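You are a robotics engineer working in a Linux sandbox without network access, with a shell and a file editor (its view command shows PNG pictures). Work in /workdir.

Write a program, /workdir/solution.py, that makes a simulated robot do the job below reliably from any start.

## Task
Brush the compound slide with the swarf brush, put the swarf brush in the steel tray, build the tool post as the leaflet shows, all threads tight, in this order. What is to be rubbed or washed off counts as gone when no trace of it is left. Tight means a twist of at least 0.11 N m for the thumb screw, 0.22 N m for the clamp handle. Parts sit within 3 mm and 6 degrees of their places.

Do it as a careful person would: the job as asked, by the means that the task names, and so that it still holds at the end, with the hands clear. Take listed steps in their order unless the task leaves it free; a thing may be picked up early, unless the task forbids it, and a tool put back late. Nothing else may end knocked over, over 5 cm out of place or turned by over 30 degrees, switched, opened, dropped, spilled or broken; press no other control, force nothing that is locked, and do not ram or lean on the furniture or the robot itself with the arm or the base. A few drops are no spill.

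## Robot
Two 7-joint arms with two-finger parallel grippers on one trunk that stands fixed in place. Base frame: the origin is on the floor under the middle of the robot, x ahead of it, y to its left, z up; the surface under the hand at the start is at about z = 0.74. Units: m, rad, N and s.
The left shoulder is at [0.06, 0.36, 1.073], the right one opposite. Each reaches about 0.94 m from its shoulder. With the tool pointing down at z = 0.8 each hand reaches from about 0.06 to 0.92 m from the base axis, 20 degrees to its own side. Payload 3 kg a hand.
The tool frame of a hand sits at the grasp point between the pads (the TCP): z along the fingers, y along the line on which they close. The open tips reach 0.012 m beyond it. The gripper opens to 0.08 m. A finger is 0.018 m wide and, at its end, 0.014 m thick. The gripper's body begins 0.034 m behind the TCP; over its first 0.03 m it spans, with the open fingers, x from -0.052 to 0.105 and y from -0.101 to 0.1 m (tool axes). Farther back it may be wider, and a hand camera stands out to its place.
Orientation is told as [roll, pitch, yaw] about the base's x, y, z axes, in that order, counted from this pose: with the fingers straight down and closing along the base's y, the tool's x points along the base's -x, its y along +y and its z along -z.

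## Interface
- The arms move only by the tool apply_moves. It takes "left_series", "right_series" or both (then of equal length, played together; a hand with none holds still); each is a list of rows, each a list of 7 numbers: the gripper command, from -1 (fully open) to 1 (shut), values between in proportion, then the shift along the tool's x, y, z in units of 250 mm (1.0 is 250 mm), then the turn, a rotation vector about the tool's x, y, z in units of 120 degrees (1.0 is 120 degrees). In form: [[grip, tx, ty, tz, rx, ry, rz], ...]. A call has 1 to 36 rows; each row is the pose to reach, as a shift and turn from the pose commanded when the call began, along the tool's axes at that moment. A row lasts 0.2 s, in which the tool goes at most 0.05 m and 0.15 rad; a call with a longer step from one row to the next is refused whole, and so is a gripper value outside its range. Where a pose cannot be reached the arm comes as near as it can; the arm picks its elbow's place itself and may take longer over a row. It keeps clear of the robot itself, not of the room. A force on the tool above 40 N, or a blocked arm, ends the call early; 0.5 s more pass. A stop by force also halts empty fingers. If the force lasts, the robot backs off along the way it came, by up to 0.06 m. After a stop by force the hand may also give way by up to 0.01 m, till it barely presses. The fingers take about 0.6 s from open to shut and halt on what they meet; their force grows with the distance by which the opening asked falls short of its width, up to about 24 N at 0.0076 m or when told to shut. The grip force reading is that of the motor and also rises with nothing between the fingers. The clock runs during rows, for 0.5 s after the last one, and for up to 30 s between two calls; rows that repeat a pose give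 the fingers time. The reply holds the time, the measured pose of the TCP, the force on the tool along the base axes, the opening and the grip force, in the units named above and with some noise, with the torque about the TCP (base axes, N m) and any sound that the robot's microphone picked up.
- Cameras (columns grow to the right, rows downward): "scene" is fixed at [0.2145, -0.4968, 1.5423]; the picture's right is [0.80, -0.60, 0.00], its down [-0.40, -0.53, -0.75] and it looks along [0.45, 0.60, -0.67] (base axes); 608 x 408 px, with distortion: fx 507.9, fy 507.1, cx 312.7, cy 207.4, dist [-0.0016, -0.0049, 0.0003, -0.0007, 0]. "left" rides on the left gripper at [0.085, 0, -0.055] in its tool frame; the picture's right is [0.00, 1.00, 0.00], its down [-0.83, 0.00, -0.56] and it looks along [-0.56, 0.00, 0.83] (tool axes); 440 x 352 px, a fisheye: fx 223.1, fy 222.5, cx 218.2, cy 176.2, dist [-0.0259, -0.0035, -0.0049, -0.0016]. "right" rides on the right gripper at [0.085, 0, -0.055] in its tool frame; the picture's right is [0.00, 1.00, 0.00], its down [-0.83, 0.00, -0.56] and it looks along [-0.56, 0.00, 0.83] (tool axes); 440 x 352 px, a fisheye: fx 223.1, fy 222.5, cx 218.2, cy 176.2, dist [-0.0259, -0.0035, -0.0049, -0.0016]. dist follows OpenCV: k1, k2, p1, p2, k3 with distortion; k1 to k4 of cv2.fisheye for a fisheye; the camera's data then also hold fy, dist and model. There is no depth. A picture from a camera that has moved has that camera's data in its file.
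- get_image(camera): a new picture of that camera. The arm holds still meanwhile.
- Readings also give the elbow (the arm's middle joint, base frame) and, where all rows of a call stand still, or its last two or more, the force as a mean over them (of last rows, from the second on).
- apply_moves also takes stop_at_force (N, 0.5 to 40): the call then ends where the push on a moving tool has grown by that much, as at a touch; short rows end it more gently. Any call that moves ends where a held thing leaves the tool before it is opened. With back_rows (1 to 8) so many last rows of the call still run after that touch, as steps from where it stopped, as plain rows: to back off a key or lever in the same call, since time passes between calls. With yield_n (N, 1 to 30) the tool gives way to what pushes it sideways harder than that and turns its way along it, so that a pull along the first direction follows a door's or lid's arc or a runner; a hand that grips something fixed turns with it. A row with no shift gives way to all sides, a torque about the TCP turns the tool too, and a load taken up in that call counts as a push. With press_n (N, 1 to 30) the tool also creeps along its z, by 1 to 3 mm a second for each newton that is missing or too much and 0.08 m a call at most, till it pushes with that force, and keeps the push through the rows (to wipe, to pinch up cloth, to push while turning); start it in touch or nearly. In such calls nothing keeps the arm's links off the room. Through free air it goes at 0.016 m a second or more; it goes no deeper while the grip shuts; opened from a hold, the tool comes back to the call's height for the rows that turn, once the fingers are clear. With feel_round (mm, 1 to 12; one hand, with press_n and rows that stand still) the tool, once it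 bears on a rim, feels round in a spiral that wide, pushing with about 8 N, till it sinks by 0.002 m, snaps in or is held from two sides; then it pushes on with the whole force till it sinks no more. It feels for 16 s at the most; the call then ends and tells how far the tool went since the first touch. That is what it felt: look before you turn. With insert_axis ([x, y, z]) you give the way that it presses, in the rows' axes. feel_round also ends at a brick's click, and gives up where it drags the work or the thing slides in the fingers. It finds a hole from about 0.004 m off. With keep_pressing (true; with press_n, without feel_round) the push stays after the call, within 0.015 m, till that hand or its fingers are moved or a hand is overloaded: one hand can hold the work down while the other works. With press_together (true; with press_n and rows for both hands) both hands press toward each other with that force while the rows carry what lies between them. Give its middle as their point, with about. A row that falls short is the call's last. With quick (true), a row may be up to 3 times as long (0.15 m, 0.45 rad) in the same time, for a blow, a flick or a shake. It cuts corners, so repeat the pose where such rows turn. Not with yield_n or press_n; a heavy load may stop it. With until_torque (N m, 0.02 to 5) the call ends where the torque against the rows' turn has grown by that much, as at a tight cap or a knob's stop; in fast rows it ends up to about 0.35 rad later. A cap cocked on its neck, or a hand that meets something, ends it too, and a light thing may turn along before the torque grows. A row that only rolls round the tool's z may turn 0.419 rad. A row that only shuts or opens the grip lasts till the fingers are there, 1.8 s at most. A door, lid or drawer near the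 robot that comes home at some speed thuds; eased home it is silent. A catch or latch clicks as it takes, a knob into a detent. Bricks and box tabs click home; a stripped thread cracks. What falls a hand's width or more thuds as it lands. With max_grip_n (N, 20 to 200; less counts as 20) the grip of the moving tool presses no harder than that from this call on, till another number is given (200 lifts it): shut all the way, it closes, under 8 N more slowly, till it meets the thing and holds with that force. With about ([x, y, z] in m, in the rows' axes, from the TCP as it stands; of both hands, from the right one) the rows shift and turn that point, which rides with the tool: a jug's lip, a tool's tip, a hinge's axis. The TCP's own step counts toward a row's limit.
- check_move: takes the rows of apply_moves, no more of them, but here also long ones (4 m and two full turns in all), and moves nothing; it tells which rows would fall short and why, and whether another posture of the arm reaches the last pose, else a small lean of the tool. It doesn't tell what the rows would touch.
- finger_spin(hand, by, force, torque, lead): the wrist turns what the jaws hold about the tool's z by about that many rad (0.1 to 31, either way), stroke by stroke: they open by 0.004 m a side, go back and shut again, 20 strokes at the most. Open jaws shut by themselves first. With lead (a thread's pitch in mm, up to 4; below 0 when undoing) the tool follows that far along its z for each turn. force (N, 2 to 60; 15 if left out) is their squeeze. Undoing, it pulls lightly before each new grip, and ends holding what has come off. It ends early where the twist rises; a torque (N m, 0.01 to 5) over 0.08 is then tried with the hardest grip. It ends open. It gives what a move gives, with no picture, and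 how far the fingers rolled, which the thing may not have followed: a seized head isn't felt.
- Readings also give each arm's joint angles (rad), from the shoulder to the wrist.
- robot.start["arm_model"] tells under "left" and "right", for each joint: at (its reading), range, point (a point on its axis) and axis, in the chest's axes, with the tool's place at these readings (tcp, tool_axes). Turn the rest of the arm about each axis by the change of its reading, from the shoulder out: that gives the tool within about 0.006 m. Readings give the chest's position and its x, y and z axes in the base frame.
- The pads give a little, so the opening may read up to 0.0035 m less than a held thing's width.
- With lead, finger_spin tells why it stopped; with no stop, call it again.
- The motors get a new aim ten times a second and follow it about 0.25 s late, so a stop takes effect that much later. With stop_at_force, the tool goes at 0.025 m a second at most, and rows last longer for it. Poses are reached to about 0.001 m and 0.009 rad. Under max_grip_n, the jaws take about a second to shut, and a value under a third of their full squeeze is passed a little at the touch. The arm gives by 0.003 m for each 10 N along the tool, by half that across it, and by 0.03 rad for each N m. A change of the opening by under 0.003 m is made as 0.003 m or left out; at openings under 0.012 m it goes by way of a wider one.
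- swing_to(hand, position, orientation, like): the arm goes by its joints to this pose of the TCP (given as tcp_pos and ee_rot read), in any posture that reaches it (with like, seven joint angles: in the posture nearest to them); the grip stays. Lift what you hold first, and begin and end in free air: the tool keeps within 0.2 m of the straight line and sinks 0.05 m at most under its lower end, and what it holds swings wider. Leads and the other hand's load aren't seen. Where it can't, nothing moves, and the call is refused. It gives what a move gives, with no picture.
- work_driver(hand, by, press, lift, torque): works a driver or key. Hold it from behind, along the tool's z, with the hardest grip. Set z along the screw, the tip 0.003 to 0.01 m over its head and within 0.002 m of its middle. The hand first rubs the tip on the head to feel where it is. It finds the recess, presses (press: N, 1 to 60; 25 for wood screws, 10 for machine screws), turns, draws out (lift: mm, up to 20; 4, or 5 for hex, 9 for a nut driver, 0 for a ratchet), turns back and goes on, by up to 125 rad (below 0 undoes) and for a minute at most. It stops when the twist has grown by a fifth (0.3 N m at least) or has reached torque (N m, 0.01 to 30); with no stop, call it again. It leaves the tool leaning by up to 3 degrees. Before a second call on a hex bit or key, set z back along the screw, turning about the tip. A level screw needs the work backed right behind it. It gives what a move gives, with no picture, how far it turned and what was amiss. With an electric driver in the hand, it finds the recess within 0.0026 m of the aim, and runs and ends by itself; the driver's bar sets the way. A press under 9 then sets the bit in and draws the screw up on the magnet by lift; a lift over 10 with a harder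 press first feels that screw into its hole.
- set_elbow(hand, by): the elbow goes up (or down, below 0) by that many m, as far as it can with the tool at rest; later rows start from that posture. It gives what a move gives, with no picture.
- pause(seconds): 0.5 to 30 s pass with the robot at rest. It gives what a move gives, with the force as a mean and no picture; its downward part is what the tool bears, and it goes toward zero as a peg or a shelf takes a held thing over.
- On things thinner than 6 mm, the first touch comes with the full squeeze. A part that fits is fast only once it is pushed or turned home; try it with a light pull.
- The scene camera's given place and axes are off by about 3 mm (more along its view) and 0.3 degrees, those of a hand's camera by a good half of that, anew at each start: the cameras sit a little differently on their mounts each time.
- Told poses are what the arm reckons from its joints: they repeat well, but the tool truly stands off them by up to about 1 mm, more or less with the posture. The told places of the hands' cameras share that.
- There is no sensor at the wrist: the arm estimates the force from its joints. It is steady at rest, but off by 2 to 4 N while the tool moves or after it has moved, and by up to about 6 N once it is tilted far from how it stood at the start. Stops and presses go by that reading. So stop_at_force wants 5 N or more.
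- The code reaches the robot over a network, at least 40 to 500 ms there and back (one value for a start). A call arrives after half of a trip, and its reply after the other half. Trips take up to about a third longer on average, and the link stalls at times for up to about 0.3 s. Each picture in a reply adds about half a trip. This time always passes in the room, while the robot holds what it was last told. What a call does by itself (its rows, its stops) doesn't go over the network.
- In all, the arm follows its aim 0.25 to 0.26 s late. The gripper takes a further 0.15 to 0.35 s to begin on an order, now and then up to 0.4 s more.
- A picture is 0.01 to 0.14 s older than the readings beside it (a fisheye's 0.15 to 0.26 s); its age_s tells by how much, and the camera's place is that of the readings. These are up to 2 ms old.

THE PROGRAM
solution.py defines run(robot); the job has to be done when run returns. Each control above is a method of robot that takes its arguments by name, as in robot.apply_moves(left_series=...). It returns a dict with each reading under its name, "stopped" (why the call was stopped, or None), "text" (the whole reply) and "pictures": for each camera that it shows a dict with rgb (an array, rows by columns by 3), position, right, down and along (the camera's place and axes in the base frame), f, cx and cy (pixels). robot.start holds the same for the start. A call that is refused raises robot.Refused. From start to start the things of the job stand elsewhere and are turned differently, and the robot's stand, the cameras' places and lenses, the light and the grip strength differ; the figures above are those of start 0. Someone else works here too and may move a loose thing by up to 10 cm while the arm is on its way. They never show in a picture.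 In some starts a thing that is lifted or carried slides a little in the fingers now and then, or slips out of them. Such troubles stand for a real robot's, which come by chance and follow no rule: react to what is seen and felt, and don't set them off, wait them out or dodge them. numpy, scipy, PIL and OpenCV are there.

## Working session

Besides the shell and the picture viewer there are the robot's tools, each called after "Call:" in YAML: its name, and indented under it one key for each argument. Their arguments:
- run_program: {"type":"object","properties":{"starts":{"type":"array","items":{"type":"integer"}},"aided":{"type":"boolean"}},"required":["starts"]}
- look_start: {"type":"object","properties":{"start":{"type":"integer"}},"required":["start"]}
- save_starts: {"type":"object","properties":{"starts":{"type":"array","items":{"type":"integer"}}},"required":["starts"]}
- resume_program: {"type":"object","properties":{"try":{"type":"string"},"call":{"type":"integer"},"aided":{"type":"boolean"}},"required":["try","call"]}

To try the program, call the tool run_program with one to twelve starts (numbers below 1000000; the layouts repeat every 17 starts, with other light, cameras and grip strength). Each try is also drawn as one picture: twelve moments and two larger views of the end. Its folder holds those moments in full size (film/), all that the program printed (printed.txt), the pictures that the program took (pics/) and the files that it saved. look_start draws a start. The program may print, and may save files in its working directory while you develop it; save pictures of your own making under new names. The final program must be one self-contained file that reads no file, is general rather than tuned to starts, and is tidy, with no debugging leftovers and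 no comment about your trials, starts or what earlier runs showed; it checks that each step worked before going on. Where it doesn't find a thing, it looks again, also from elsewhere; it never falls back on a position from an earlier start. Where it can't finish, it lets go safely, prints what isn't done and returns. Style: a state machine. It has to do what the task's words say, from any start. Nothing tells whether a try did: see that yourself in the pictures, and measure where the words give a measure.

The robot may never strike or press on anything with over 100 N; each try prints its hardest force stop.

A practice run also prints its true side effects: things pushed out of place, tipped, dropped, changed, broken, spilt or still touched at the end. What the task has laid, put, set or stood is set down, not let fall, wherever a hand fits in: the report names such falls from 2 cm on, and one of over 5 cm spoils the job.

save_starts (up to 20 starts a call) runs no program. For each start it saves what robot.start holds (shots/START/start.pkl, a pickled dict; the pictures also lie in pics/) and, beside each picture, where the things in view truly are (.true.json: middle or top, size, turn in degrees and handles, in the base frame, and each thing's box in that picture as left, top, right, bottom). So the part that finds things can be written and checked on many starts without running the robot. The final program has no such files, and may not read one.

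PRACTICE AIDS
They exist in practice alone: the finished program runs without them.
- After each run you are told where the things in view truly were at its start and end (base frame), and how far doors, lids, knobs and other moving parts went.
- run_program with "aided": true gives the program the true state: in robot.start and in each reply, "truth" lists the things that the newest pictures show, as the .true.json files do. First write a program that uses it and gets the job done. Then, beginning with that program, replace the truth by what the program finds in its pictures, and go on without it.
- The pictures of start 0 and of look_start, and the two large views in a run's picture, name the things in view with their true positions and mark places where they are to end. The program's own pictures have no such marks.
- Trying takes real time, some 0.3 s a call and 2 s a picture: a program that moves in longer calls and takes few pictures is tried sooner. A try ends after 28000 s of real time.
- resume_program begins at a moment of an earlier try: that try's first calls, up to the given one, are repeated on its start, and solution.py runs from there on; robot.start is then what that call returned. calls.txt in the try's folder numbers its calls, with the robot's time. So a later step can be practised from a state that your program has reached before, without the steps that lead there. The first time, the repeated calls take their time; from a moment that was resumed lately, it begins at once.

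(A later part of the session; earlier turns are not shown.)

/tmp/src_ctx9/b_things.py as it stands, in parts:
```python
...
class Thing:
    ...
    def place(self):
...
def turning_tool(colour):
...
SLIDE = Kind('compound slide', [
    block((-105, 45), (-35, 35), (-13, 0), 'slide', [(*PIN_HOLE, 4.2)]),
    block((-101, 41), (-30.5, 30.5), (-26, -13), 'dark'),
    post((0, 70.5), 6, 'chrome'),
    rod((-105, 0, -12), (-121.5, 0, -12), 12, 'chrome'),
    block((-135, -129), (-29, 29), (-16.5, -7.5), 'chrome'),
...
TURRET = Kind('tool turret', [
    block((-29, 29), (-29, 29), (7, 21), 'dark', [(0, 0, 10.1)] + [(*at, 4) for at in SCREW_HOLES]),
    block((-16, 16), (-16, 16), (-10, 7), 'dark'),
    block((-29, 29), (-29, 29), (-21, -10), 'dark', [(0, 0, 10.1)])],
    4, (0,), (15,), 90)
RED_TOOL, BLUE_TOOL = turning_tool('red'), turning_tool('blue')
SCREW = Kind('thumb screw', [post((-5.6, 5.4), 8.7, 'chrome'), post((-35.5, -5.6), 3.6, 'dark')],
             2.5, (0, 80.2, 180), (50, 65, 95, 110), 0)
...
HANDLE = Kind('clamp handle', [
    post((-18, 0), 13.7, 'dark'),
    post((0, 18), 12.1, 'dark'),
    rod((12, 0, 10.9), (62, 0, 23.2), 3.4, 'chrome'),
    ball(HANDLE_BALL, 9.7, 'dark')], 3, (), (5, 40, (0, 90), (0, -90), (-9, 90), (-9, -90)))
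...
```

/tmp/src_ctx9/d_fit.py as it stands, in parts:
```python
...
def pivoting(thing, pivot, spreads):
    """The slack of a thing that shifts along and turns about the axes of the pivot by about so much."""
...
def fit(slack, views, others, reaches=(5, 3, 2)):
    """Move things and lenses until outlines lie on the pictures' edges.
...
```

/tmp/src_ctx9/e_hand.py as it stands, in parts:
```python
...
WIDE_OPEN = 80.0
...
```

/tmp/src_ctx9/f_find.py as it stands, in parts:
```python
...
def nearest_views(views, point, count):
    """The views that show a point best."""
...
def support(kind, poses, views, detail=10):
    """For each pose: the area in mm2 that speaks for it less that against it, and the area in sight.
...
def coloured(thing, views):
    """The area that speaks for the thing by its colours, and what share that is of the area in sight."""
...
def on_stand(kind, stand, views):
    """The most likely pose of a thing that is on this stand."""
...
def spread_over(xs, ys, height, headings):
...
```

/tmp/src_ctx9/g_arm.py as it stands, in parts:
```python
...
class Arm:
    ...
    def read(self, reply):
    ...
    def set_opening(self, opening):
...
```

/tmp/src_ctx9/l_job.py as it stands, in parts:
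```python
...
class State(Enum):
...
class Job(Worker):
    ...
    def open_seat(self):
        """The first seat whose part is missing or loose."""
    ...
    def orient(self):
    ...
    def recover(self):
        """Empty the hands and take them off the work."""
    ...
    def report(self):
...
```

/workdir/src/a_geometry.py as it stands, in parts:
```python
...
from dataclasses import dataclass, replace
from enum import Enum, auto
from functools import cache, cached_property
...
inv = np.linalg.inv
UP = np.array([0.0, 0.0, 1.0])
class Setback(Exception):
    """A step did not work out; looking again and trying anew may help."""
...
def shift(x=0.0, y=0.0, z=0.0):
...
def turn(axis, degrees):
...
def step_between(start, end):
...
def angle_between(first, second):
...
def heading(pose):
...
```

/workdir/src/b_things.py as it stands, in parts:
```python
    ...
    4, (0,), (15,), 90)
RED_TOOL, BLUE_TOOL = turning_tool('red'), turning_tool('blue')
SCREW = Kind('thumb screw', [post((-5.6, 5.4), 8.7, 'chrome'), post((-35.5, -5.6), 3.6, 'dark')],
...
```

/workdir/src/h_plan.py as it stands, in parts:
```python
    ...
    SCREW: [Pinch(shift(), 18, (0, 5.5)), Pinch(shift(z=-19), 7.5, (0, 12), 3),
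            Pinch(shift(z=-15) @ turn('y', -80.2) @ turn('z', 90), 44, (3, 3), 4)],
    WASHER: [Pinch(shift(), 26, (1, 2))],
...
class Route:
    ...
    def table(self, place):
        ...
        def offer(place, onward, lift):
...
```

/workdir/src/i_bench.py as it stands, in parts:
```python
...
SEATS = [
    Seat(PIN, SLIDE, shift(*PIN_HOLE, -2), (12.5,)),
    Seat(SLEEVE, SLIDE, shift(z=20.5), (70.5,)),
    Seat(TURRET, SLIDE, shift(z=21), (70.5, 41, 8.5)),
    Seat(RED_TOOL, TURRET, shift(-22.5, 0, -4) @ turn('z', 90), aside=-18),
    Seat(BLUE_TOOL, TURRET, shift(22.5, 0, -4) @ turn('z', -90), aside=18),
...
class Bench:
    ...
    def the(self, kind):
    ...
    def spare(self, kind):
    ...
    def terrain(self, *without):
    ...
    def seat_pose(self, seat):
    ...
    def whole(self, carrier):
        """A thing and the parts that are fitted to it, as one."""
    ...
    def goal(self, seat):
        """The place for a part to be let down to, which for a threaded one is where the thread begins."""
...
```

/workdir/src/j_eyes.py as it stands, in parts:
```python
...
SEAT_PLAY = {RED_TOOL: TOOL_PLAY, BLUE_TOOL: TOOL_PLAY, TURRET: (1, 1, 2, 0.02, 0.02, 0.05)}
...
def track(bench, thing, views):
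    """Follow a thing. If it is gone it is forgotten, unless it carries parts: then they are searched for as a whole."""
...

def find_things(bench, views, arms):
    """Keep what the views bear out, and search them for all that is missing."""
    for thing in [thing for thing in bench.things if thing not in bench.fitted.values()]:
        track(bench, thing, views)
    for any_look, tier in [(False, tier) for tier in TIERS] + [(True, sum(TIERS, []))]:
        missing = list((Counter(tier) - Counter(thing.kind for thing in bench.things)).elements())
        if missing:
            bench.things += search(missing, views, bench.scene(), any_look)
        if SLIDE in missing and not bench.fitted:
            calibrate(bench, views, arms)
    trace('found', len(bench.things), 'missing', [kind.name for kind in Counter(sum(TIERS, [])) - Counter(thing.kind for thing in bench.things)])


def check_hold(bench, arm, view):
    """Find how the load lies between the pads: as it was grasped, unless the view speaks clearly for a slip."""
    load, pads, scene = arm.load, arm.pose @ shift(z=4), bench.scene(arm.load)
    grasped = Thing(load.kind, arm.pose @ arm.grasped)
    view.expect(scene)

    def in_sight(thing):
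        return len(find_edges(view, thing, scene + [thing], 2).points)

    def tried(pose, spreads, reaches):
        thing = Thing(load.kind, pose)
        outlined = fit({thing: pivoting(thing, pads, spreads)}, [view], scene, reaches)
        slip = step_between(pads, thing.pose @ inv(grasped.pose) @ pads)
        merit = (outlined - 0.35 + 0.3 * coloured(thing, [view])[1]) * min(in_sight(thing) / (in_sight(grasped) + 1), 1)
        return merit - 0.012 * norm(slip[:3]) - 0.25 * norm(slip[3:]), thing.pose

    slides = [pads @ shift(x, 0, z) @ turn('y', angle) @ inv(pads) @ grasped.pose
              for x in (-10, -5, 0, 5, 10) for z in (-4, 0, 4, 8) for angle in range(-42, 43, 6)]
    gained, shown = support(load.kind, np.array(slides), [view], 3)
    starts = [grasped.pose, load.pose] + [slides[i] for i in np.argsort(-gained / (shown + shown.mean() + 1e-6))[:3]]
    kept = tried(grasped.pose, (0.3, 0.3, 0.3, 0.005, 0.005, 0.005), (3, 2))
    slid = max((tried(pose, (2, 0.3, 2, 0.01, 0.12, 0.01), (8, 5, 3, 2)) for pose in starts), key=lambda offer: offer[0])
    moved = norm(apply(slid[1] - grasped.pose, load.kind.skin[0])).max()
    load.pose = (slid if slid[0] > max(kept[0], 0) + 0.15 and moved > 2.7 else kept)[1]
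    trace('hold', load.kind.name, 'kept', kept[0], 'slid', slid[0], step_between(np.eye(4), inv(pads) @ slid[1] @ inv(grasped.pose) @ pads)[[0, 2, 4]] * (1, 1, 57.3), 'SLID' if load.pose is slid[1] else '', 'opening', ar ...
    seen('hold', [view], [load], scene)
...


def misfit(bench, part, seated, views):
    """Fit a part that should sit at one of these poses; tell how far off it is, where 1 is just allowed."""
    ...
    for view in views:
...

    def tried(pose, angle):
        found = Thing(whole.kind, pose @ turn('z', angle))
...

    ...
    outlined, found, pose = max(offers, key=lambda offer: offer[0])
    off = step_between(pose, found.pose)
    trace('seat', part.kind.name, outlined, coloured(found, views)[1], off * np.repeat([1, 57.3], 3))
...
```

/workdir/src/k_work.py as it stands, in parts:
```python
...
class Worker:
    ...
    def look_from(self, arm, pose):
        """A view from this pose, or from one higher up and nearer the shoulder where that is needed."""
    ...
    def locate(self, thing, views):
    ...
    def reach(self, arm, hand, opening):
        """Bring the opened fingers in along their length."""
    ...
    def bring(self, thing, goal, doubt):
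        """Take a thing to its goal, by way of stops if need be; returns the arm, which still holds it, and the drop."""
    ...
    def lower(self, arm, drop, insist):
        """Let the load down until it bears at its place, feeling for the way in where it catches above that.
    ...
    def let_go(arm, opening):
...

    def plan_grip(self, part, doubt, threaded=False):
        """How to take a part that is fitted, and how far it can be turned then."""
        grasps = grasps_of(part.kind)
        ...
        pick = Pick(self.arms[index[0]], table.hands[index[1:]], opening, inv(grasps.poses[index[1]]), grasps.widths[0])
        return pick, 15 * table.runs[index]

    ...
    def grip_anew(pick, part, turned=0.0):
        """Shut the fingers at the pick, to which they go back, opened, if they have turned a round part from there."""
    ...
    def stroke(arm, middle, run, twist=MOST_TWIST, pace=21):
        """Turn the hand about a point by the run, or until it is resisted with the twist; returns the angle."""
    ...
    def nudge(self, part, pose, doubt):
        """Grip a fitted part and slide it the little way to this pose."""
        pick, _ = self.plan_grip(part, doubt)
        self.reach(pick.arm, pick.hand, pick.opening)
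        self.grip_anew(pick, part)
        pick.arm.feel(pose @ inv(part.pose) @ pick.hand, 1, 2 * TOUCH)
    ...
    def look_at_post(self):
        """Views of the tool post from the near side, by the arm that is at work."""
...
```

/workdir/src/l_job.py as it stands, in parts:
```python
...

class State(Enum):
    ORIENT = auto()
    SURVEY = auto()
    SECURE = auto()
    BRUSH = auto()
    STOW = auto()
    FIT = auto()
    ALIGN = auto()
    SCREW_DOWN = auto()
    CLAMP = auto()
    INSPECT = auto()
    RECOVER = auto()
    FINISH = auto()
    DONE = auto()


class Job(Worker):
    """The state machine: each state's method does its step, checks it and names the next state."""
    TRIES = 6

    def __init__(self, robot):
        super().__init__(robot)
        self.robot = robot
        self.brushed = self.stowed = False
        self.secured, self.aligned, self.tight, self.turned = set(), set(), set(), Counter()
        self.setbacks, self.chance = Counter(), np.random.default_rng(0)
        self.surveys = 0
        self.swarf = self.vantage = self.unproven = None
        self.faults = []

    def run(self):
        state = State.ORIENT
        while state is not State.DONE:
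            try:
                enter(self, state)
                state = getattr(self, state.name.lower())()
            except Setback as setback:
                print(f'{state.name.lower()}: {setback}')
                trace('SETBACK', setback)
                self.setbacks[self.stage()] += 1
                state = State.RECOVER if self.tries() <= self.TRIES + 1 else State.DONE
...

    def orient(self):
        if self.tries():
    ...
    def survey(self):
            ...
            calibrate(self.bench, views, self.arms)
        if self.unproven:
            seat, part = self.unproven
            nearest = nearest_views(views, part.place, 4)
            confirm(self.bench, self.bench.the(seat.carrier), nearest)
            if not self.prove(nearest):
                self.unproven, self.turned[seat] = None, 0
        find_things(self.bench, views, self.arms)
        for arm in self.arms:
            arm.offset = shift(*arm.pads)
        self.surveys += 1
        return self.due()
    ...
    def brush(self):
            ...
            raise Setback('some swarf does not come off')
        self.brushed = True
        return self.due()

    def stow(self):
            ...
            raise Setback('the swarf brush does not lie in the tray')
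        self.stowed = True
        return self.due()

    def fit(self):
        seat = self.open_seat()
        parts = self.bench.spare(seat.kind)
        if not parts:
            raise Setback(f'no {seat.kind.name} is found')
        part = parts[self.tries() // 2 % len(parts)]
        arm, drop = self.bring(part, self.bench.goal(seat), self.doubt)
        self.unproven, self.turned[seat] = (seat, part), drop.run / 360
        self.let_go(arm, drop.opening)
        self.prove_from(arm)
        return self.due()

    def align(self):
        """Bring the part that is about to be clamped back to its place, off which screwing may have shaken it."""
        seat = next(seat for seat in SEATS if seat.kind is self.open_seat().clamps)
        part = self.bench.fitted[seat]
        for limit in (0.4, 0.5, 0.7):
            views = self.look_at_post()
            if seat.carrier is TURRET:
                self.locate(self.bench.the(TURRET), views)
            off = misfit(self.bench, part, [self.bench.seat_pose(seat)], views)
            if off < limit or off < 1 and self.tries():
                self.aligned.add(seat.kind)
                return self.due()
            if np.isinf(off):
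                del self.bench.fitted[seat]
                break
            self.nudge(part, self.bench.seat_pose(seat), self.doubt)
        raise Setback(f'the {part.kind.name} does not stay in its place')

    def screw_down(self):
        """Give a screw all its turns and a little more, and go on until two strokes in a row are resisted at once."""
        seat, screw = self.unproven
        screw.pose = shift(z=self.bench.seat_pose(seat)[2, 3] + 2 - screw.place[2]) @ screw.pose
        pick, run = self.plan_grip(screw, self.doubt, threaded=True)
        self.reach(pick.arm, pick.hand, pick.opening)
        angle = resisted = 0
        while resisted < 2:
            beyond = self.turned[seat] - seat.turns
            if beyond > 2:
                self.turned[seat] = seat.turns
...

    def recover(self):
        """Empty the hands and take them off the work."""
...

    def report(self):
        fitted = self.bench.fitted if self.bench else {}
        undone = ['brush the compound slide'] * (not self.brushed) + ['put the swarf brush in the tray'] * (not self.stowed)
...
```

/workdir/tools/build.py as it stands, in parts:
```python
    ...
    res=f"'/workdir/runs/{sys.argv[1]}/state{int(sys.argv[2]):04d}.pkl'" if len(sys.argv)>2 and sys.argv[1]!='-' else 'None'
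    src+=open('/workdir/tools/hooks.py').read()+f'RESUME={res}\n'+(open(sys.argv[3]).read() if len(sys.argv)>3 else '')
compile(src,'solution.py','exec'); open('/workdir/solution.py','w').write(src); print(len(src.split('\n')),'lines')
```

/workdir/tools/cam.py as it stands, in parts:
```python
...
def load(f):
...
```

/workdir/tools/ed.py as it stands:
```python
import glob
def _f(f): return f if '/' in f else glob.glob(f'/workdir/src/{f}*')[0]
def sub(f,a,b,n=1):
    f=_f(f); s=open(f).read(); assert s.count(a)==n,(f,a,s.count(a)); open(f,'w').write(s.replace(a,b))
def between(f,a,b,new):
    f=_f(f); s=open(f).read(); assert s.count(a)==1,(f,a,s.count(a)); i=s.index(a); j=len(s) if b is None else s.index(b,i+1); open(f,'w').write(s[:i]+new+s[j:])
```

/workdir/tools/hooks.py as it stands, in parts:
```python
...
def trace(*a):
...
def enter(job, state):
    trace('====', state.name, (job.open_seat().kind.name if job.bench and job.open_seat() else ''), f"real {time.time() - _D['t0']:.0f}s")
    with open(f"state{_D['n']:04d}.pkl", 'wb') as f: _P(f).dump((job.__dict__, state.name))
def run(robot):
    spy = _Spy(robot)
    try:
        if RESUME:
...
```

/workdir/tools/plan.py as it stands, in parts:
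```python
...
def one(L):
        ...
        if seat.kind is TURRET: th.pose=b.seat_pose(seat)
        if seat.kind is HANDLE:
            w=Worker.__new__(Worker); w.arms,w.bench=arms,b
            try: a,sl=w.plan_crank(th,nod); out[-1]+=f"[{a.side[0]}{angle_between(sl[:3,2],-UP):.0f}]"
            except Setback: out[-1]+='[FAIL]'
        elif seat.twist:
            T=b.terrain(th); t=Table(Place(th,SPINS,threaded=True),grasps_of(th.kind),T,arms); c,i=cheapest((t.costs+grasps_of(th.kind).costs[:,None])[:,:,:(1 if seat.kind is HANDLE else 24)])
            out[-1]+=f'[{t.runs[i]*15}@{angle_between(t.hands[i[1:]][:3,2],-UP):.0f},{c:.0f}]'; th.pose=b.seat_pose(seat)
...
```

```bash
cd /workdir && cat > /tmp/e2.py <<'E'
exec(open('tools/ed.py').read())
sub('j',"    load.pose = (slid if slid[0] > max(kept[0], 0) + 0.15 and moved > 2.7 else kept)[1]\n",
"""    if max(kept[0], slid[0]) > 0.15:
        load.pose = (slid if slid[0] > kept[0] + 0.15 and moved > 2.7 else kept)[1]
""")
between('j',"    def tried(pose, angle):","    off = step_between(pose, found.pose)",'''    def tried(pose, start):
        found = Thing(whole.kind, pose @ start)
        outlined = fit({found: pivoting(found, pose, spreads)}, views, scene, (8, 5, 3, 2))
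        return outlined + 0.3 * coloured(found, views)[1], outlined, found, pose

    starts = [turn('z', angle) for angle in ((0, -4, 4) if part.kind in SEAT_PLAY else (0,))]
    if part.kind in TOOLS:
        strays = spread_over(range(-28, 29, 4), range(-8, 9, 2), 0, range(-15, 16, 3))
        starts.append(strays[np.argmax(support(part.kind, seated[0] @ strays, views, 3)[0])])
    offers = itertools.starmap(tried, itertools.product(seated, starts))
    _, outlined, found, pose = max(offers, key=lambda offer: offer[0])
''')
sub('b',"RED_TOOL, BLUE_TOOL = turning_tool('red')","TOOLS = RED_TOOL, BLUE_TOOL = turning_tool('red')")
between('l','class State(Enum):','    def orient(self):','''class State(Enum):
    ORIENT = 'find the board'
    SURVEY = 'find the things'
    SECURE = 'stand the leaning screws in their rack'
    BRUSH = 'brush the compound slide'
    STOW = 'put the swarf brush in the tray'
    FIT = 'fit'
    ALIGN = 'align'
    SCREW_IN = 'screw in'
    TIGHTEN = 'tighten'
    CLAMP = 'screw down'
    INSPECT = 'inspect the tool post'
    RECOVER = 'empty the hands'
    FINISH = 'take the hands away'
    DONE = 'end'


@dataclass(eq=False)
class Step:
    state: State
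    seat: Seat = None
    done: bool = False

    def __str__(self):
        return f'{self.state.value} the {self.seat.kind.name}' if self.seat else self.state.value


def all_steps():
    """The job in the leaflet's order. Screwing shakes what is loose, so each part is aligned just before it is clamped."""
    pin, sleeve, turret, red, blue, *screws, washer, collar, handle = SEATS
    steps = [Step(State.BRUSH), Step(State.STOW)] + [Step(State.FIT, seat) for seat in (pin, sleeve, turret, red, blue)]
    for states in ((State.FIT, State.SCREW_IN), (State.TIGHTEN,)):
        for screw, tool in itertools.zip_longest(screws, (blue, red)):
            steps += [Step(State.ALIGN, tool)] if tool else []
            steps += [Step(state, screw) for state in states]
    steps += [Step(State.ALIGN, turret)] + [Step(State.FIT, seat) for seat in (washer, collar, handle)]
    return steps + [Step(State.CLAMP, handle), Step(State.INSPECT)]


class Job(Worker):
    """The state machine: each state's method does its step, checks it and names the next state."""
    TRIES = 6

    def __init__(self, robot):
        super().__init__(robot)
        self.steps, self.secured, self.turned = all_steps(), set(), Counter()
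        self.setbacks, self.chance = Counter(), np.random.default_rng(0)
        self.surveys = 0
        self.swarf = self.vantage = self.unproven = None
        self.faults = []

    def run(self):
        state = State.ORIENT
        while state is not State.DONE:
            try:
                enter(self, state)
                state = getattr(self, state.name.lower())()
            except Setback as setback:
                print(f'{state.name.lower()}: {setback}')
                trace('SETBACK', setback)
                self.setbacks[self.stage()] += 1
                state = State.RECOVER if self.tries() <= self.TRIES + 1 else State.DONE
        undone = [str(step) for step in self.open_steps()] + self.faults
        print('Not done: ' + '; '.join(undone) if undone else 'The job is done.')

    def open_steps(self):
        fitted = self.bench.fitted if self.bench else {}
        return [step for step in self.steps if not (step.seat in fitted if step.state is State.FIT else step.done)]

    @property
    def step(self):
        return next(iter(self.open_steps()), None)

    def stage(self):
        return self.step, len(self.secured)

    def tries(self):
        return self.setbacks[self.stage()]

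    def doubt(self, *shape):
        """Chance costs, so that what has failed is not tried in just the same way again."""
        return self.chance.uniform(0, min(self.tries(), 2), shape)

    def leaning(self):
        """The screws that lie against an edge, off which they may slip and roll away."""
        tilts = {screw: angle_between(screw.pose[:3, 2], UP) for screw in self.bench.spare(SCREW)}
        return [screw for screw, tilt in tilts.items()
                if screw not in self.secured and min(abs(tilt - rest) for rest in SCREW.rests) > 5]

    def due(self):
        if self.leaning():
            return State.SECURE
        return self.step.state if self.step else State.FINISH

    def advance(self):
        self.step.done, self.unproven = True, None
        return self.due()

    def sits(self, views):
        """Whether the views show the unproven part in its seat, as far down as it has been screwed."""
        seat, part = self.unproven
        left = max(1 - self.turned[seat] / seat.turns, 0) if seat.twist else 0
        seated = shift(z=seat.short * left) @ self.bench.seat_pose(seat)
        poses = [seated]
        if part.kind is HANDLE:
            poses = [seated @ turn('z', heading(inv(seated) @ part.pose)), on_stand(HANDLE, seated, views)[0]]
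        allowed = 4 if part.kind in TOOLS else 1.3 if part.kind is TURRET else 0.95
        return misfit(self.bench, part, poses, views) < allowed

    def prove(self, arm):
        """See that the unproven part sits, from where the hand is, and from either side of that if it must be."""
        seat, part = self.unproven
        above, views = arm.pose, [self.look_from(arm, arm.pose)]
        if seat in self.bench.fitted:
            self.locate(self.bench.the(seat.carrier), views)
        if not self.sits(views):
            arm.set_opening(WIDE_OPEN)
            if not self.sits(views + [self.look_from(arm, shift(z=30) @ above @ shift(y=way)) for way in (60, -60)]):
                raise Setback(f'the {part.kind.name} does not sit in its place')

''')
between('l','        if self.unproven:\n            seat, part','        find_things(','''        if self.unproven:
            seat, part = self.unproven
            for carrier in dict.fromkeys((SLIDE, seat.carrier)):
                track(self.bench, self.bench.the(carrier), views)
            if self.sits(nearest_views(views, self.bench.seat_pose(seat)[:3, 3], 4)):
                self.bench.fitted[seat] = part
            elif part.kind is not HANDLE:
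                self.bench.fitted.pop(seat, None)
            self.unproven = None
''')
sub('l',"        self.brushed = True\n        return self.due()","        return self.advance()")
sub('l',"        self.stowed = True\n        return self.due()","        return self.advance()")
between('l','    def fit(self):','    def recover(self):','''    def fit(self):
        seat = self.step.seat
        parts = self.bench.spare(seat.kind)
        if not parts:
            raise Setback(f'no {seat.kind.name} is found')
        for step in self.steps:
            step.done &= step.seat is not seat
        part = parts[self.tries() // 2 % len(parts)]
        arm, drop = self.bring(part, self.bench.goal(seat), self.doubt)
        self.unproven, self.turned[seat] = (seat, part), drop.run / 360
        self.let_go(arm, drop.opening)
        self.prove(arm)
        self.bench.fitted[seat], self.unproven = part, None
        return self.due()

    def align(self):
        seat = self.step.seat
        part = self.bench.fitted[seat]
        for limit in (0.45, 0.55, 0.7):
            views = self.look_at_post()
            if seat.carrier is TURRET:
                self.locate(self.bench.the(TURRET), views)
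            off = misfit(self.bench, part, [self.bench.seat_pose(seat)], views)
            if off < limit or off < 1 and self.tries():
                return self.advance()
            if np.isinf(off):
                self.unproven = (seat, part) if part.kind in TOOLS else None
                break
            self.nudge(part, self.bench.seat_pose(seat), self.doubt)
        raise Setback(f'the {part.kind.name} does not stay in its place')

    def screw_in(self):
        """Give a screw all its turns and a little more."""
        seat = self.step.seat
        screw = self.bench.fitted[seat]
        self.unproven, screw.pose = (seat, screw), shift(z=self.bench.seat_pose(seat)[2, 3] + 2 - screw.place[2]) @ screw.pose
        pick, run = self.reach_fitted(screw, self.doubt, threaded=True)
        angle = 0
        while (way := min(run, 360 * (seat.turns - self.turned[seat]) + 60)) > 10:
            self.grip_anew(pick, screw, angle)
            angle = self.stroke(pick.arm, screw.place, way)
            self.turned[seat] += (way - 2) / 360
        self.let_go(pick.arm, pick.opening)
        self.prove(pick.arm)
        return self.advance()

    def tighten(self):
        """Go on until two strokes in a row are resisted at once with the twist, and then till the fingers slip."""
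        seat = self.step.seat
        screw = self.bench.fitted[seat]
        pick, run = self.reach_fitted(screw, self.doubt, threaded=True)
        angles = [0]
        while len(angles) < 3 or max(angles[-2:]) > 26:
            if sum(angles) > 720:
                raise Setback('the thumb screw does not get tight')
            self.grip_anew(pick, screw, angles[-1])
            angles.append(self.stroke(pick.arm, screw.place, run, seat.twist))
        self.stroke(pick.arm, screw.place, run - angles[-1], pace=8)
        self.let_go(pick.arm, pick.opening)
        self.locate(self.bench.the(TURRET), [self.look_from(pick.arm, pick.arm.pose)])
        return self.advance()

    def clamp(self):
        """Turn the handle by its hub, in slow strokes, until one is resisted with the twist and the next one at once."""
        seat, stops = self.step.seat, []
        handle = self.bench.fitted[seat]
        self.unproven = seat, handle
        while len(stops) < 2 or stops[-1] > 20:
            if self.turned[seat] > seat.turns + 1.5:
                self.turned[seat] = seat.turns
                raise Setback('the clamp handle does not get tight')
            pick, run = self.reach_fitted(handle, self.doubt, threaded=True)
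            self.grip_anew(pick, handle)
            angle = self.stroke(pick.arm, handle.place, run, seat.twist, pace=5)
            self.turned[seat] += max(angle, 20) / 360
            stops = stops + [angle] if pick.arm.stopped and self.turned[seat] > seat.turns - 0.3 else []
            if stops:
                self.stroke(pick.arm, handle.place, 10, pace=5)
            handle.pose = handle.pose @ turn('z', -angle)
            self.let_go(pick.arm, pick.opening)
            self.prove(pick.arm)
        return self.advance()

    def inspect(self):
        """See that the later steps have left the earlier parts in their places."""
        views = self.look_at_post()
        self.locate(self.bench.the(SLIDE), views)
        for seat, part in self.bench.fitted.items():
            if TURRET in (seat.kind, seat.carrier) and misfit(self.bench, part, [self.bench.seat_pose(seat)], views) > 1:
                self.faults.append(f'keep the {part.kind.name} in its place')
        return self.advance()

''')
between('l','\n    def report(self):','\n\ndef run(robot)','')
sub('a','from enum import Enum, auto','from enum import Enum')
sub('k','def plan_grip(self, part, doubt, threaded=False):\n        """How to take a part that is fitted, and how far it can be turned then."""','def reach_fitted(self, part, doubt, threaded=False):\n        """Bring the fingers round a part that is fitted; returns the pick, and how far the part can be turned then."""')
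sub('k',"        return pick, 15 * table.runs[index]","        self.reach(pick.arm, pick.hand, pick.opening)\n        return pick, 15 * table.runs[index]")
sub('k',"        pick, _ = self.plan_grip(part, doubt)\n        self.reach(pick.arm, pick.hand, pick.opening)\n","        pick, _ = self.reach_fitted(part, doubt)\n")
sub('/workdir/tools/hooks.py',"(job.open_seat().kind.name if job.bench and job.open_seat() else '')","(job.step.seat.kind.name if job.step and job.step.seat else '')")
E
python3 /tmp/e2.py && python3 tools/build.py && tail -30 src/l*; grep -n "collar" runs/03[12]*/log.txt | grep "SETBACK" | cut -c1-150
```

```text
2462 lines
        self.locate(self.bench.the(SLIDE), views)
        for seat, part in self.bench.fitted.items():
            if TURRET in (seat.kind, seat.carrier) and misfit(self.bench, part, [self.bench.seat_pose(seat)], views) > 1:
                self.faults.append(f'keep the {part.kind.name} in its place')
        return self.advance()

    def recover(self):
        """Empty the hands and take them off the work."""
        for arm in self.out:
            arm.rest()
            holding = arm.asked == 0 and arm.opening > 1
            if holding and arm.load and arm.load not in (self.unproven or ()):
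                self.put_away(arm, self.doubt)
            elif holding:
                self.let_go(arm, arm.opening + 5)
            elif self.bench:
                arm.load = None
                arm.feel(arm.pose @ shift(z=-BACK_OFF), 5, 15)
        if self.tries() >= self.TRIES:
            return State.FINISH
        return State.SURVEY if self.bench else State.ORIENT

    def finish(self):
        for arm in self.arms:
            self.park(arm)
        return State.DONE


def run(robot):
    Job(robot).run()
runs/031_start35/log.txt:604:[779 1722s] SETBACK the spacing collar does not go down to its place
runs/032_start48/log.txt:605:[809 1850s] SETBACK the spacing collar does not go down to its place
runs/032_start48/log.txt:644:[874 2004s] SETBACK the spacing collar does not go down to its place
```

```bash
cd /workdir && python3 - <<'E'
exec(open('tools/ed.py').read())
sub('l',"allowed = 4 if part.kind in TOOLS","allowed = 2.5 if part.kind in TOOLS")
E
sed -n 582,604p runs/031_start35/log.txt | grep -v truth | cut -c1-190; echo; sed -n 584,606p runs/032_start48/log.txt | grep -v truth| cut -c1-190; echo; for r in runs/031* runs/032*; do echo -n "${r: -2}: "; awk '/====/{st=$5} st=="spacing" && $3=="pick"{p=$0; sub(/.*tilt/,"",p)} st=="spacing" && $3=="sank"{s=$0; sub(/^[^]]*\][^[]*/,"",s); print p, s}' $r/log.txt | sed 's/  */ /g' | cut -c1-200; done
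```

```text
[752 1661s]    lag [-0.08 -0.06  4.5  -0.   -0.01 -0.  ]
[753 1662s]    lag [-0.98  0.22 -2.41  0.    0.    0.  ]
[755 1665s] seat thrust washer 0.85 0.57 [-0.07  0.06  0.42 -0.04 -0.07 -0.  ]
[755 1665s] ==== FIT spacing collar real 2649s
[755 1665s] pick spacing collar right cost 7.49 at pick 1.37 flaw 2.29 arrival 3.76 tilt 45.0 grasp [ 7.42  0.   10.92] [-0.71  0.   -0.71] 24.0 33.2
[765 1687s] confirm spacing collar 0.93 0.69 [ 0.76 -0.23 -0.    0.   -0.   -0.  ]
[765 1687s] pick spacing collar right cost 8.85 at pick 2.8 flaw 2.29 arrival 3.76 tilt 45.0 grasp [ 7.42  0.   10.92] [-0.71  0.   -0.71] 24.0 33.2
[769 1698s] reached  [ 0.47 -0.02 -0.02]
[770 1700s] grip spacing collar 22.6 for 24.0 [-1.2  1.1  2.6]
[771 1702s] drop goal 3.92 [770.37 134.57 833.96] tilt 45.0 run 0 lift 0
[773 1705s] hold spacing collar kept 0.5 slid 0.56 [-0.07 -0.37  0.88]  opening 22.6
[773 1705s] confirm compound slide 0.72 0.74 [ 0.53  0.18 -0.    0.01  0.   -0.14]
[775 1711s] sank stopped in row 17  [ 0.04 -0.05 13.76] [ 0.5 -0.3  4.3] 22.6
[776 1715s] pushed [ 0.25 -0.35  6.57] [ 0.1 -0.9  6.1]
[777 1717s] sank stopped in row 7 ( [ 0.35 -0.55  6.47] [ 0.7 -0.6  4.7] 22.6
[778 1720s] pushed [ 0.24 -0.15  6.06] [ 0.6 -1.3  4.1]
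[779 1722s] sank stopped in row 6 ( [ 0.14 -0.15  5.76] [ 0.1 -1.1  4. ] 22.6
[779 1722s] SETBACK the spacing collar does not go down to its place

[783 1786s] hold thrust washer kept 0.13 slid 0.42 [-0.82 -0.62  4.67]  opening 24.6
[787 1792s] seat thrust washer 0.91 0.67 [ 0.12  0.11 -1.   -0.14  0.07  0.  ]
[787 1792s] ==== FIT spacing collar real 2844s
[787 1792s] pick spacing collar right cost 5.25 at pick 1.86 flaw 0.8 arrival 2.5 tilt 45.06 grasp [-5.3  0.   8.8] [ 0.71  0.   -0.71] 24.0 37.1
[795 1812s] confirm spacing collar 0.61 0.61 [ 0.69  0.02  0.   -0.    0.   -1.63]
[795 1812s] pick spacing collar right cost 5.16 at pick 1.86 flaw 0.8 arrival 2.5 tilt 45.06 grasp [-5.3  0.   8.8] [ 0.71  0.   -0.71] 24.0 37.1
[799 1821s] reached  [0.59 0.05 0.5 ]
[800 1822s] grip spacing collar 22.9 for 24.0 [-1.8  1.   0.8]
[801 1824s] drop goal 2.63 [771.28 134.42 833.99] tilt 45.01 run 0 lift 0
[803 1830s] hold spacing collar kept 0.41 slid 0.39 [-0.41 -0.34 -3.37]  opening 22.9
[803 1830s] confirm compound slide 0.7 0.11 [-0.1   0.43 -0.02  0.01 -0.    0.12]
[805 1839s] sank stopped in row 26  [0.28 0.39 5.79] [-2.3 -1.6  0.4] 22.9
[806 1842s] pushed [0.28 0.29 5.19] [-1.4 -1.9 11.2]
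[807 1845s] sank stopped in row 9 ( [ 0.08 -0.02  5.18] [-1.1 -1.7  0.9] 22.9
[808 1848s] pushed [ 0.08 -0.01  5.09] [-1.8 -2.1 10.6]
[809 1850s] sank stopped in row 9 ( [ 0.08 -0.02  5.08] [-2.3 -1.7  0.6] 22.9
[809 1850s] SETBACK the spacing collar does not go down to its place
[809 1850s] ==== RECOVER spacing collar real 2959s

34:  20.0 grasp [-1.88 0. 8.67] [ 0.34 0. -0.94] 24.0 37.1 [-0.22 0.13 -0.1 ] [-0.8 -1.2 1.6] 22.7
35:  45.0 grasp [ 7.42 0. 10.92] [-0.71 0. -0.71] 24.0 33.2 [ 0.04 -0.05 13.76] [ 0.5 -0.3 4.3] 22.6
 45.0 grasp [ 7.42 0. 10.92] [-0.71 0. -0.71] 24.0 33.2 [ 0.35 -0.55 6.47] [ 0.7 -0.6 4.7] 22.6
 45.0 grasp [ 7.42 0. 10.92] [-0.71 0. -0.71] 24.0 33.2 [ 0.14 -0.15 5.76] [ 0.1 -1.1 4. ] 22.6
 45.0 grasp [ 7.42 0. 10.92] [-0.71 0. -0.71] 24.0 33.2 [0.61 0.33 0.08] [ 0.5 -0.3 4.3] 22.6
 12.0 grasp [2.49 0. 8.24] [-0.21 0. -0.98] 24.0 37.1 [ 0.13 0.24 13.3 ] [ 0.9 1.1 -0.5] 22.6
 12.0 grasp [2.49 0. 8.24] [-0.21 0. -0.98] 24.0 37.1 [ 0.13 0.04 -0.2 ] [1.5 0.9 0.7] 22.6
36:  5.0 grasp [1.05 0. 8.45] [-0.09 0. -1. ] 24.0 37.1 [ 0.52 -0.43 0.09] [ 0.4 -1.3 0.8] 23.0
38:  20.0 grasp [ 3.59 0. 13.37] [-0.34 0. -0.94] 24.0 37.1 [ 0.4 0.32 -0.68] [2.7 0.4 3.4] 23.0
 12.0 grasp [-2.49 0. 8.24] [ 0.21 0. -0.98] 24.0 37.1 [0.1 0.11 0.09] [ 0.7 -0.1 1.1] 23.2
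40:  53.06 grasp [-5.42 0. 10.69] [ 0.6 0. -0.8] 24.0 37.1 [-0.36 -0.13 4.67] [-0.4 -2.2 2. ] 23.0
 53.06 grasp [-5.42 0. 10.69] [ 0.6 0. -0.8] 24.0 37.1 [-0.06 -0.24 2.37] [ 1.2 -3. 2.3] 23.0
41:  12.0 grasp [-1.14 0. 8.88] [ 0.21 0. -0.98] 24.0 37.1 [ 0.79 0.42 23.02] [-1.4 1.7 -1.4] 23.2
 12.0 grasp [-1.14 0. 8.88] [ 0.21 0. -0.98] 24.0 37.1 [-0.03 0.46 21.96] [-1.7 -0.9 -0.2] 23.2
 12.0 grasp [-1.14 0. 8.88] [ 0.21 0. -0.98] 24.0 37.1 [-0.56 -0.05 -0.04] [-2.6 0.7 0.9] 23.2
42:  0.0 grasp [-0. 0. 8.5] [ 0. 0. -1.] 24.0 37.1 [ 0.17 -0.12 -0.14] [-1.2 0.5 0.2] 22.6
45:  5.0 grasp [-1.05 0. 8.45] [ 0.09 0. -1. ] 24.0 37.1 [-0.29 -0.44 23.39] [-1.4 0.5 0.8] 22.9
 5.0 grasp [-1.05 0. 8.45] [ 0.09 0. -1. ] 24.0 37.1 [ 0.12 -0.12 24.09] [-2.5 1.6 1.9] 22.9
 5.0 grasp [-1.05 0. 8.45] [ 0.09 0. -1. ] 24.0 37.1 [ 0.23 0.14 -0.01] [0.1 0.4 1.1] 22.9
46:  0.0 grasp [-0. 0. 8.5] [ 0. 0. -1.] 24.0 30.6 [ 0.08 0.38 -0.29] [1.9 2.2 1.9] 23.0
47:  20.0 grasp [-1.88 0. 8.67] [ 0.34 0. -0.94] 24.0 37.1 [ 0.63 0.56 -0.15] [-3.3 -2. 1.4] 23.0
48:  45.06 grasp [-5.3 0. 8.8] [ 0.71 0. -0.71] 24.0 37.1 [0.28 0.39 5.79] [-2.3 -1.6 0.4] 22.9
 45.06 grasp [-5.3 0. 8.8] [ 0.71 0. -0.71] 24.0 37.1 [ 0.08 -0.02 5.18] [-1.1 -1.7 0.9] 22.9
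 45.06 grasp [-5.3 0. 8.8] [ 0.71 0. -0.71] 24.0 37.1 [ 0.08 -0.02 5.08] [-2.3 -1.7 0.6] 22.9
 45.06 grasp [-5.3 0. 8.8] [ 0.71 0. -0.71] 24.0 37.1 [ 0.19 -0.58 0.5 ] [-2.9 -1. 1. ] 22.9
 45.0 grasp [-5.3 0. 8.8] [ 0.71 0. -0.71] 24.0 37.1 [ 0.86 -0.01 4.88] [-0.7 -1.1 1.3] 22.7
 45.0 grasp [-5.3 0. 8.8] [ 0.71 0. -0.71] 24.0 37.1 [-0.14 -0.22 5.38] [ 0.5 -1.5 1.4] 22.7
 45.0 grasp [-5.3 0. 8.8] [ 0.71 0. -0.71] 24.0 37.1 [0.05 0.09 5.08] [ 0.8 -2.3 1.3] 22.7
 45.0 grasp [-5.3 0. 8.8] [ 0.71 0. -0.71] 24.0 37.1 [0.1 0.16 0.45] [-3.4 -1.2 0.6] 22.7
 53.0 grasp [-5.42 0. 10.69] [ 0.6 0. -0.8] 24.0 37.1 [ 0.72 -1.05 2.85] [ 0.8 -0.4 2. ] 22.9
49:  20.0 grasp [-1.88 0. 8.67] [ 0.34 0. -0.94] 24.0 37.1 [-0.12 0.14 23.98] [-1.5 0.2 2.6] 23.0
 20.0 grasp [-1.88 0. 8.67] [ 0.34 0. -0.94] 24.0 37.1 [-0.37 0.05 23.54] [-1.6 0. 2.3] 23.0
 20.0 grasp [-1.88 0. 8.67] [ 0.34 0. -0.94] 24.0 37.1 [ 0.78 0.05 14.84] [-2.9 -1.3 0.9] 23.0
 20.0 grasp [-1.88 0. 8.67] [ 0.34 0. -0.94] 24.0 37.1 [ 0.38 -0.05 0.24] [0.5 0. 4.6] 23.0
```

```bash
cd /workdir && cat src/e*
```

```text
# ---------------------------------------------------------------- the gripper, in its tool frame

WIDE_OPEN = 80.0
BACK_OFF = 28
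PAD_MIDDLE, PAD_HALF = np.array([0, 2.9]), np.array([8.5, 8.5])
PADS = Kind('pads', [block((-8.6, 8.6), (40.3 * side, 49.4 * side), (-6.2, 9.4), 'hand') for side in (-1, 1)], 2)
HOUSING = [block((-20.5, 20.5), (-101, 101), (-107, -34), 'hand'), block((-52, -20), (-15, 15), (-78, -45), 'hand')]
CAMERA = block((-13, 13), (-15, 15), (-28, 0), 'hand').moved(shift(85, 0, -55) @ turn('y', -34))
BODY = Kind('hand', HOUSING + [
    CAMERA, CAMERA.moved(shift(z=-BACK_OFF)), post((-125, -109), 90, 'hand'),
    block((-30, 30), (-12, 12), (-10, 0), 'hand').moved(shift(52, 0, -77) @ turn('y', -19))], 11)
BODY_POINTS = np.vstack([BODY.skin[0][BODY.skin[1][:, 2] > -1], BODY.creases[BODY.creases[:, 2:, 2].max(1) > 0.5, 0]])


def hand_kind(opening):
    """What a hand's own camera sees of it."""
    shapes, inner = list(HOUSING), opening / 2
    for side in (-1, 1):
        slant = block((-9, 9), (-6, 6), (-15, 15), 'hand').moved(shift(0, side * (inner + 14), -14) @ turn('x', 35 * side))
        shapes += [block((-9, 9), (side * inner, side * (inner + 14)), (-9, 12.2), 'hand'), slant,
                   block((-10, 10), (side * (inner + 10), side * (inner + 27)), (-34, -24), 'hand')]
    return Kind('hand', shapes)


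def finger_points(shut, opened):
    """Points round the room that the fingers need to come in along z and to go between two openings."""
    inner, outer = shut / 2 + 1, opened / 2 + 14
    profile = [(y, 12.2) for y in np.linspace(inner, outer, 5)] + [(inner, z) for z in (4, -4, -12, -23)]
    profile += [(outer + wider, z) for wider, z in ((0, 6), (0, -1), (4, -8), (9, -15), (13, -23), (13, -30))]
    return np.array([(x, y * side, z) for x in (-9, -3, 3, 9) for y, z in profile for side in (-1, 1)])
```

```bash
cd /workdir && export OMP_NUM_THREADS=1 OPENBLAS_NUM_THREADS=1; python3 - <<'E'
exec(open('tools/ed.py').read())
sub('e',"    return np.array([(x, y * side, z) for x in (-9, -3, 3, 9) for y, z in profile for side in (-1, 1)])",
"""    points = [(x, y, z) for x in (-9, -3, 3, 9) for y, z in profile]
    points += itertools.product((-9, 9), (inner + 5, inner + 10), (6, 0, -6, -13, -21))
    return np.vstack([points, np.multiply(points, (1, -1, 1))])""")
sub('h',"turn('z', 90), 44, (3, 3), 4)","turn('z', 90), 44, (3, 3), 14)")
between('/workdir/tools/plan.py',"        if seat.kind is HANDLE:\n","            T=b.terrain(th); t=Table","        if seat.twist:\n")
E
grep -h -B0 "pick thumb screw.* 44.0 " runs/03[12]*/log.txt | cut -c1-150 | head -0; grep -l "for 44" runs/03[12]*/log.txt; time python3 tools/plan.py
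```

```text
runs/031_start34/log.txt
runs/031_start38/log.txt
runs/032_start41/log.txt
runs/032_start47/log.txt
runs/032_start48/log.txt
{'swarf brush': 803, 'index pin': 576, 'centre sleeve': 1139, 'tool turret': 294, 'red tool': 672, 'blue tool': 672, 'thumb screw': 719, 'thrust washer': 126, 'spacing collar': 857, 'clamp handle': 4050} 4.786379814147949
L1 40s bru:l12/18 bru:l0/0 pin:r20/20>S>l0/0 sle:r30/30 tur:l0/0 red:r12/12 blu:l1/0 scr:r35/45[90@0,2] scr:r60/40w8>F>l28/52[90@0,2] scr:l13/37[90@0,2] scr:l60/40w8>F>r20/60[90@0,2] was:l3/0 col:l0/0 han:r27/30[180@0,1]
L0 62s bru:l12/18 bru:l1/0 pin:l0/0 sle:r30/30 tur:l5/5 red:r12/12 blu:l2/0 scr:l1/5w44>F>l28/52[90@0,2] scr:r40/40(4,1)w8AWK5.8>F>l28/52[90@0,2] scr:l22/60(4,2)[90@0,2] scr:r14/37[90@0,2] was:l4/0 col:l20/20 han:r27/30[180@0,1]
L2 40s bru:l12/18 bru:l1/0 pin:l60/30(3,0)AWK2.6>F>l0/0 sle:l0/0 tur:l0/0 red:r5/5 blu:l12/12 scr:l21/60[90@0,2] scr:r20/60[90@5,2] scr:r11/37[90@0,2] scr:r8/37[90@0,2] was:l8/5 col:l5/5 han:r17/20[180@5,1]
L3 58s bru:l21/10 bru:l2/0 pin:r12/12 sle:r12/12 tur:l12/12 red:r5/5 blu:l12/12 scr:r26/25(4,0)>F>r20/60[90@0,2] scr:r21/60[75@20,2] scr:r29/52[90@30,2] scr:r60/20(inf,0)AWK2.1[90@0,2] was:r3/0 col:r30/30(2,4) han:r4/0[180@0,1]
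L4 78s bru:l6/25 bru:l1/0 pin:l0/0 sle:r30/30 tur:l0/0 red:r12/12 blu:l1/0 scr:l28/52[90@0,2] scr:l57/30AWK2.3[90@0,2] scr:r28/45[90@0,2] scr:l17/37[90@0,2] was:l4/0 col:r20/20AWK2.5>S>l12/12 han:r27/30[180@0,1]
L5 58s bru:l13/18 bru:l6/5 pin:l20/20(1,3) sle:l30/30 tur:l5/5 red:r12/12 blu:l0/0 scr:r20/60[90@0,2] scr:r8/5w44>F>l28/52[90@0,2] scr:r65/45(4,1)AWK0.2[90@0,2] scr:r21/60[90@0,2] was:l2/0 col:l0/0 han:r26/30[180@0,1]
L6 43s bru:l13/18 bru:l2/0 pin:r30/30>F>l12/12 sle:l30/30 tur:l12/12 red:l12/12 blu:l13/12 scr:r8/5>F>l20/60[90@0,4] scr:l20/60[30@12,5] scr:l28/52[90@30,2] scr:r49/60[90@0,2] was:l8/5 col:l60/30(3,4) han:l34/37[120@20,2]
L7 69s bru:l12/18 bru:l1/0 pin:l12/12 sle:r30/30 tur:l0/0 red:r12/12 blu:l1/0 scr:l28/52[90@0,2] scr:l28/52[90@0,2] scr:l21/12w44>F>l28/52[90@0,2] scr:l22/10w8>F>r20/60[90@0,2] was:l3/0 col:l12/12 han:r12/3>F>l30/60[180@0,1]
L8 55s bru:l12/18 bru:l2/0 pin:l20/20(0,3) sle:l31/60 tur:l0/0 red:r12/12 blu:l0/0 scr:r30/52[90@0,2] scr:r36/45AWK1.8[90@0,2] scr:l20/60[90@0,2] scr:l4/45[90@0,2] was:l4/0 col:l0/0 han:r26/30[180@0,1]
L9 43s bru:l20/10 bru:l1/0 pin:r20/20(0,3) sle:r12/12 tur:l0/0 red:r12/12 blu:l12/12 scr:l20/60[90@0,2] scr:r21/60AWK1.9[90@20,2] scr:r29/52[90@0,2] scr:l18/10>F>l20/60[90@0,2] was:r2/5 col:r38/12 han:r17/20[180@0,1]
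L10 60s bru:l13/18 bru:l1/0 pin:l0/0 sle:r30/30 tur:l5/5 red:r20/20 blu:l1/0 scr:r14/10>F>r20/60[90@0,2] scr:r20/60[90@0,2] scr:l20/60[90@0,2] scr:l20/60AWK0.2[90@0,2] was:l3/0 col:l0/0 han:r27/30[180@0,1]
L11 65s bru:l31/0 bru:l1/0 pin:r12/12 sle:r12/12 tur:l20/20 red:r12/12 blu:l13/12 scr:r20/60[90@0,2] scr:r25/25AWK0.4>F>r28/52[75@20,2] scr:r21/60[60@12,2] scr:r20/60[90@0,2] was:r3/0 col:r0/0 han:r32/60[180@0,1]
L12 38s bru:l21/10 bru:l1/0 pin:r20/20(0,3) sle:l0/0 tur:l12/12 red:r12/12 blu:l12/12 scr:r21/60[90@0,2] scr:r21/60[90@20,2] scr:r51/60[90@0,2] scr:r20/60[90@0,2] was:r3/5 col:l45/45>F>l0/0 han:r17/20[180@0,1]
L14 66s bru:l13/18 bru:l1/0 pin:l0/0 sle:r30/30 tur:l0/0 red:r12/12 blu:l0/0 scr:r10/5w44>F>l28/52[90@0,2] scr:l11/10>F>l28/52[90@0,2] scr:l15/45[90@0,2] scr:l43/37AWK0.4[90@0,2] was:l3/0 col:r30/60>S>l12/12 han:r26/30[180@0,1]
L13 71s bru:l13/18 bru:l1/0 pin:l0/0 sle:r30/30 tur:l6/12 red:r12/12 blu:l12/12 scr:l21/60[90@0,2] scr:r28/52[75@5,2] scr:l2/5w44>F>l28/52[90@0,2] scr:r25/25AWK1.6>F>r28/52[90@0,2] was:l7/5 col:r20/20 han:r43/52[180@0,1]
L16 48s bru:l12/18 bru:l1/0 pin:l20/20(1,3) sle:l0/0 tur:l0/0 red:r12/12 blu:l0/0 scr:r11/10>F>r20/60[90@0,2] scr:r20/60[90@0,2] scr:l15/10>F>l28/52[90@0,2] scr:r20/60[90@0,2] was:l3/0 col:r0/0>S>l12/12 han:r26/30[180@0,1]
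L15 54s bru:l12/18 bru:l1/0 pin:r0/0>S>l0/0 sle:r30/30 tur:l0/0 red:r5/5 blu:l12/12 scr:r10/10>F>r20/60[90@0,2] scr:r20/60[90@5,2] scr:l5/5>F>l20/60[90@0,2] scr:l11/37[90@0,2] was:l7/5 col:r20/20 han:r32/60[180@0,1]
real	7m59.283s
user	14m15.968s
sys	1m13.217s
```

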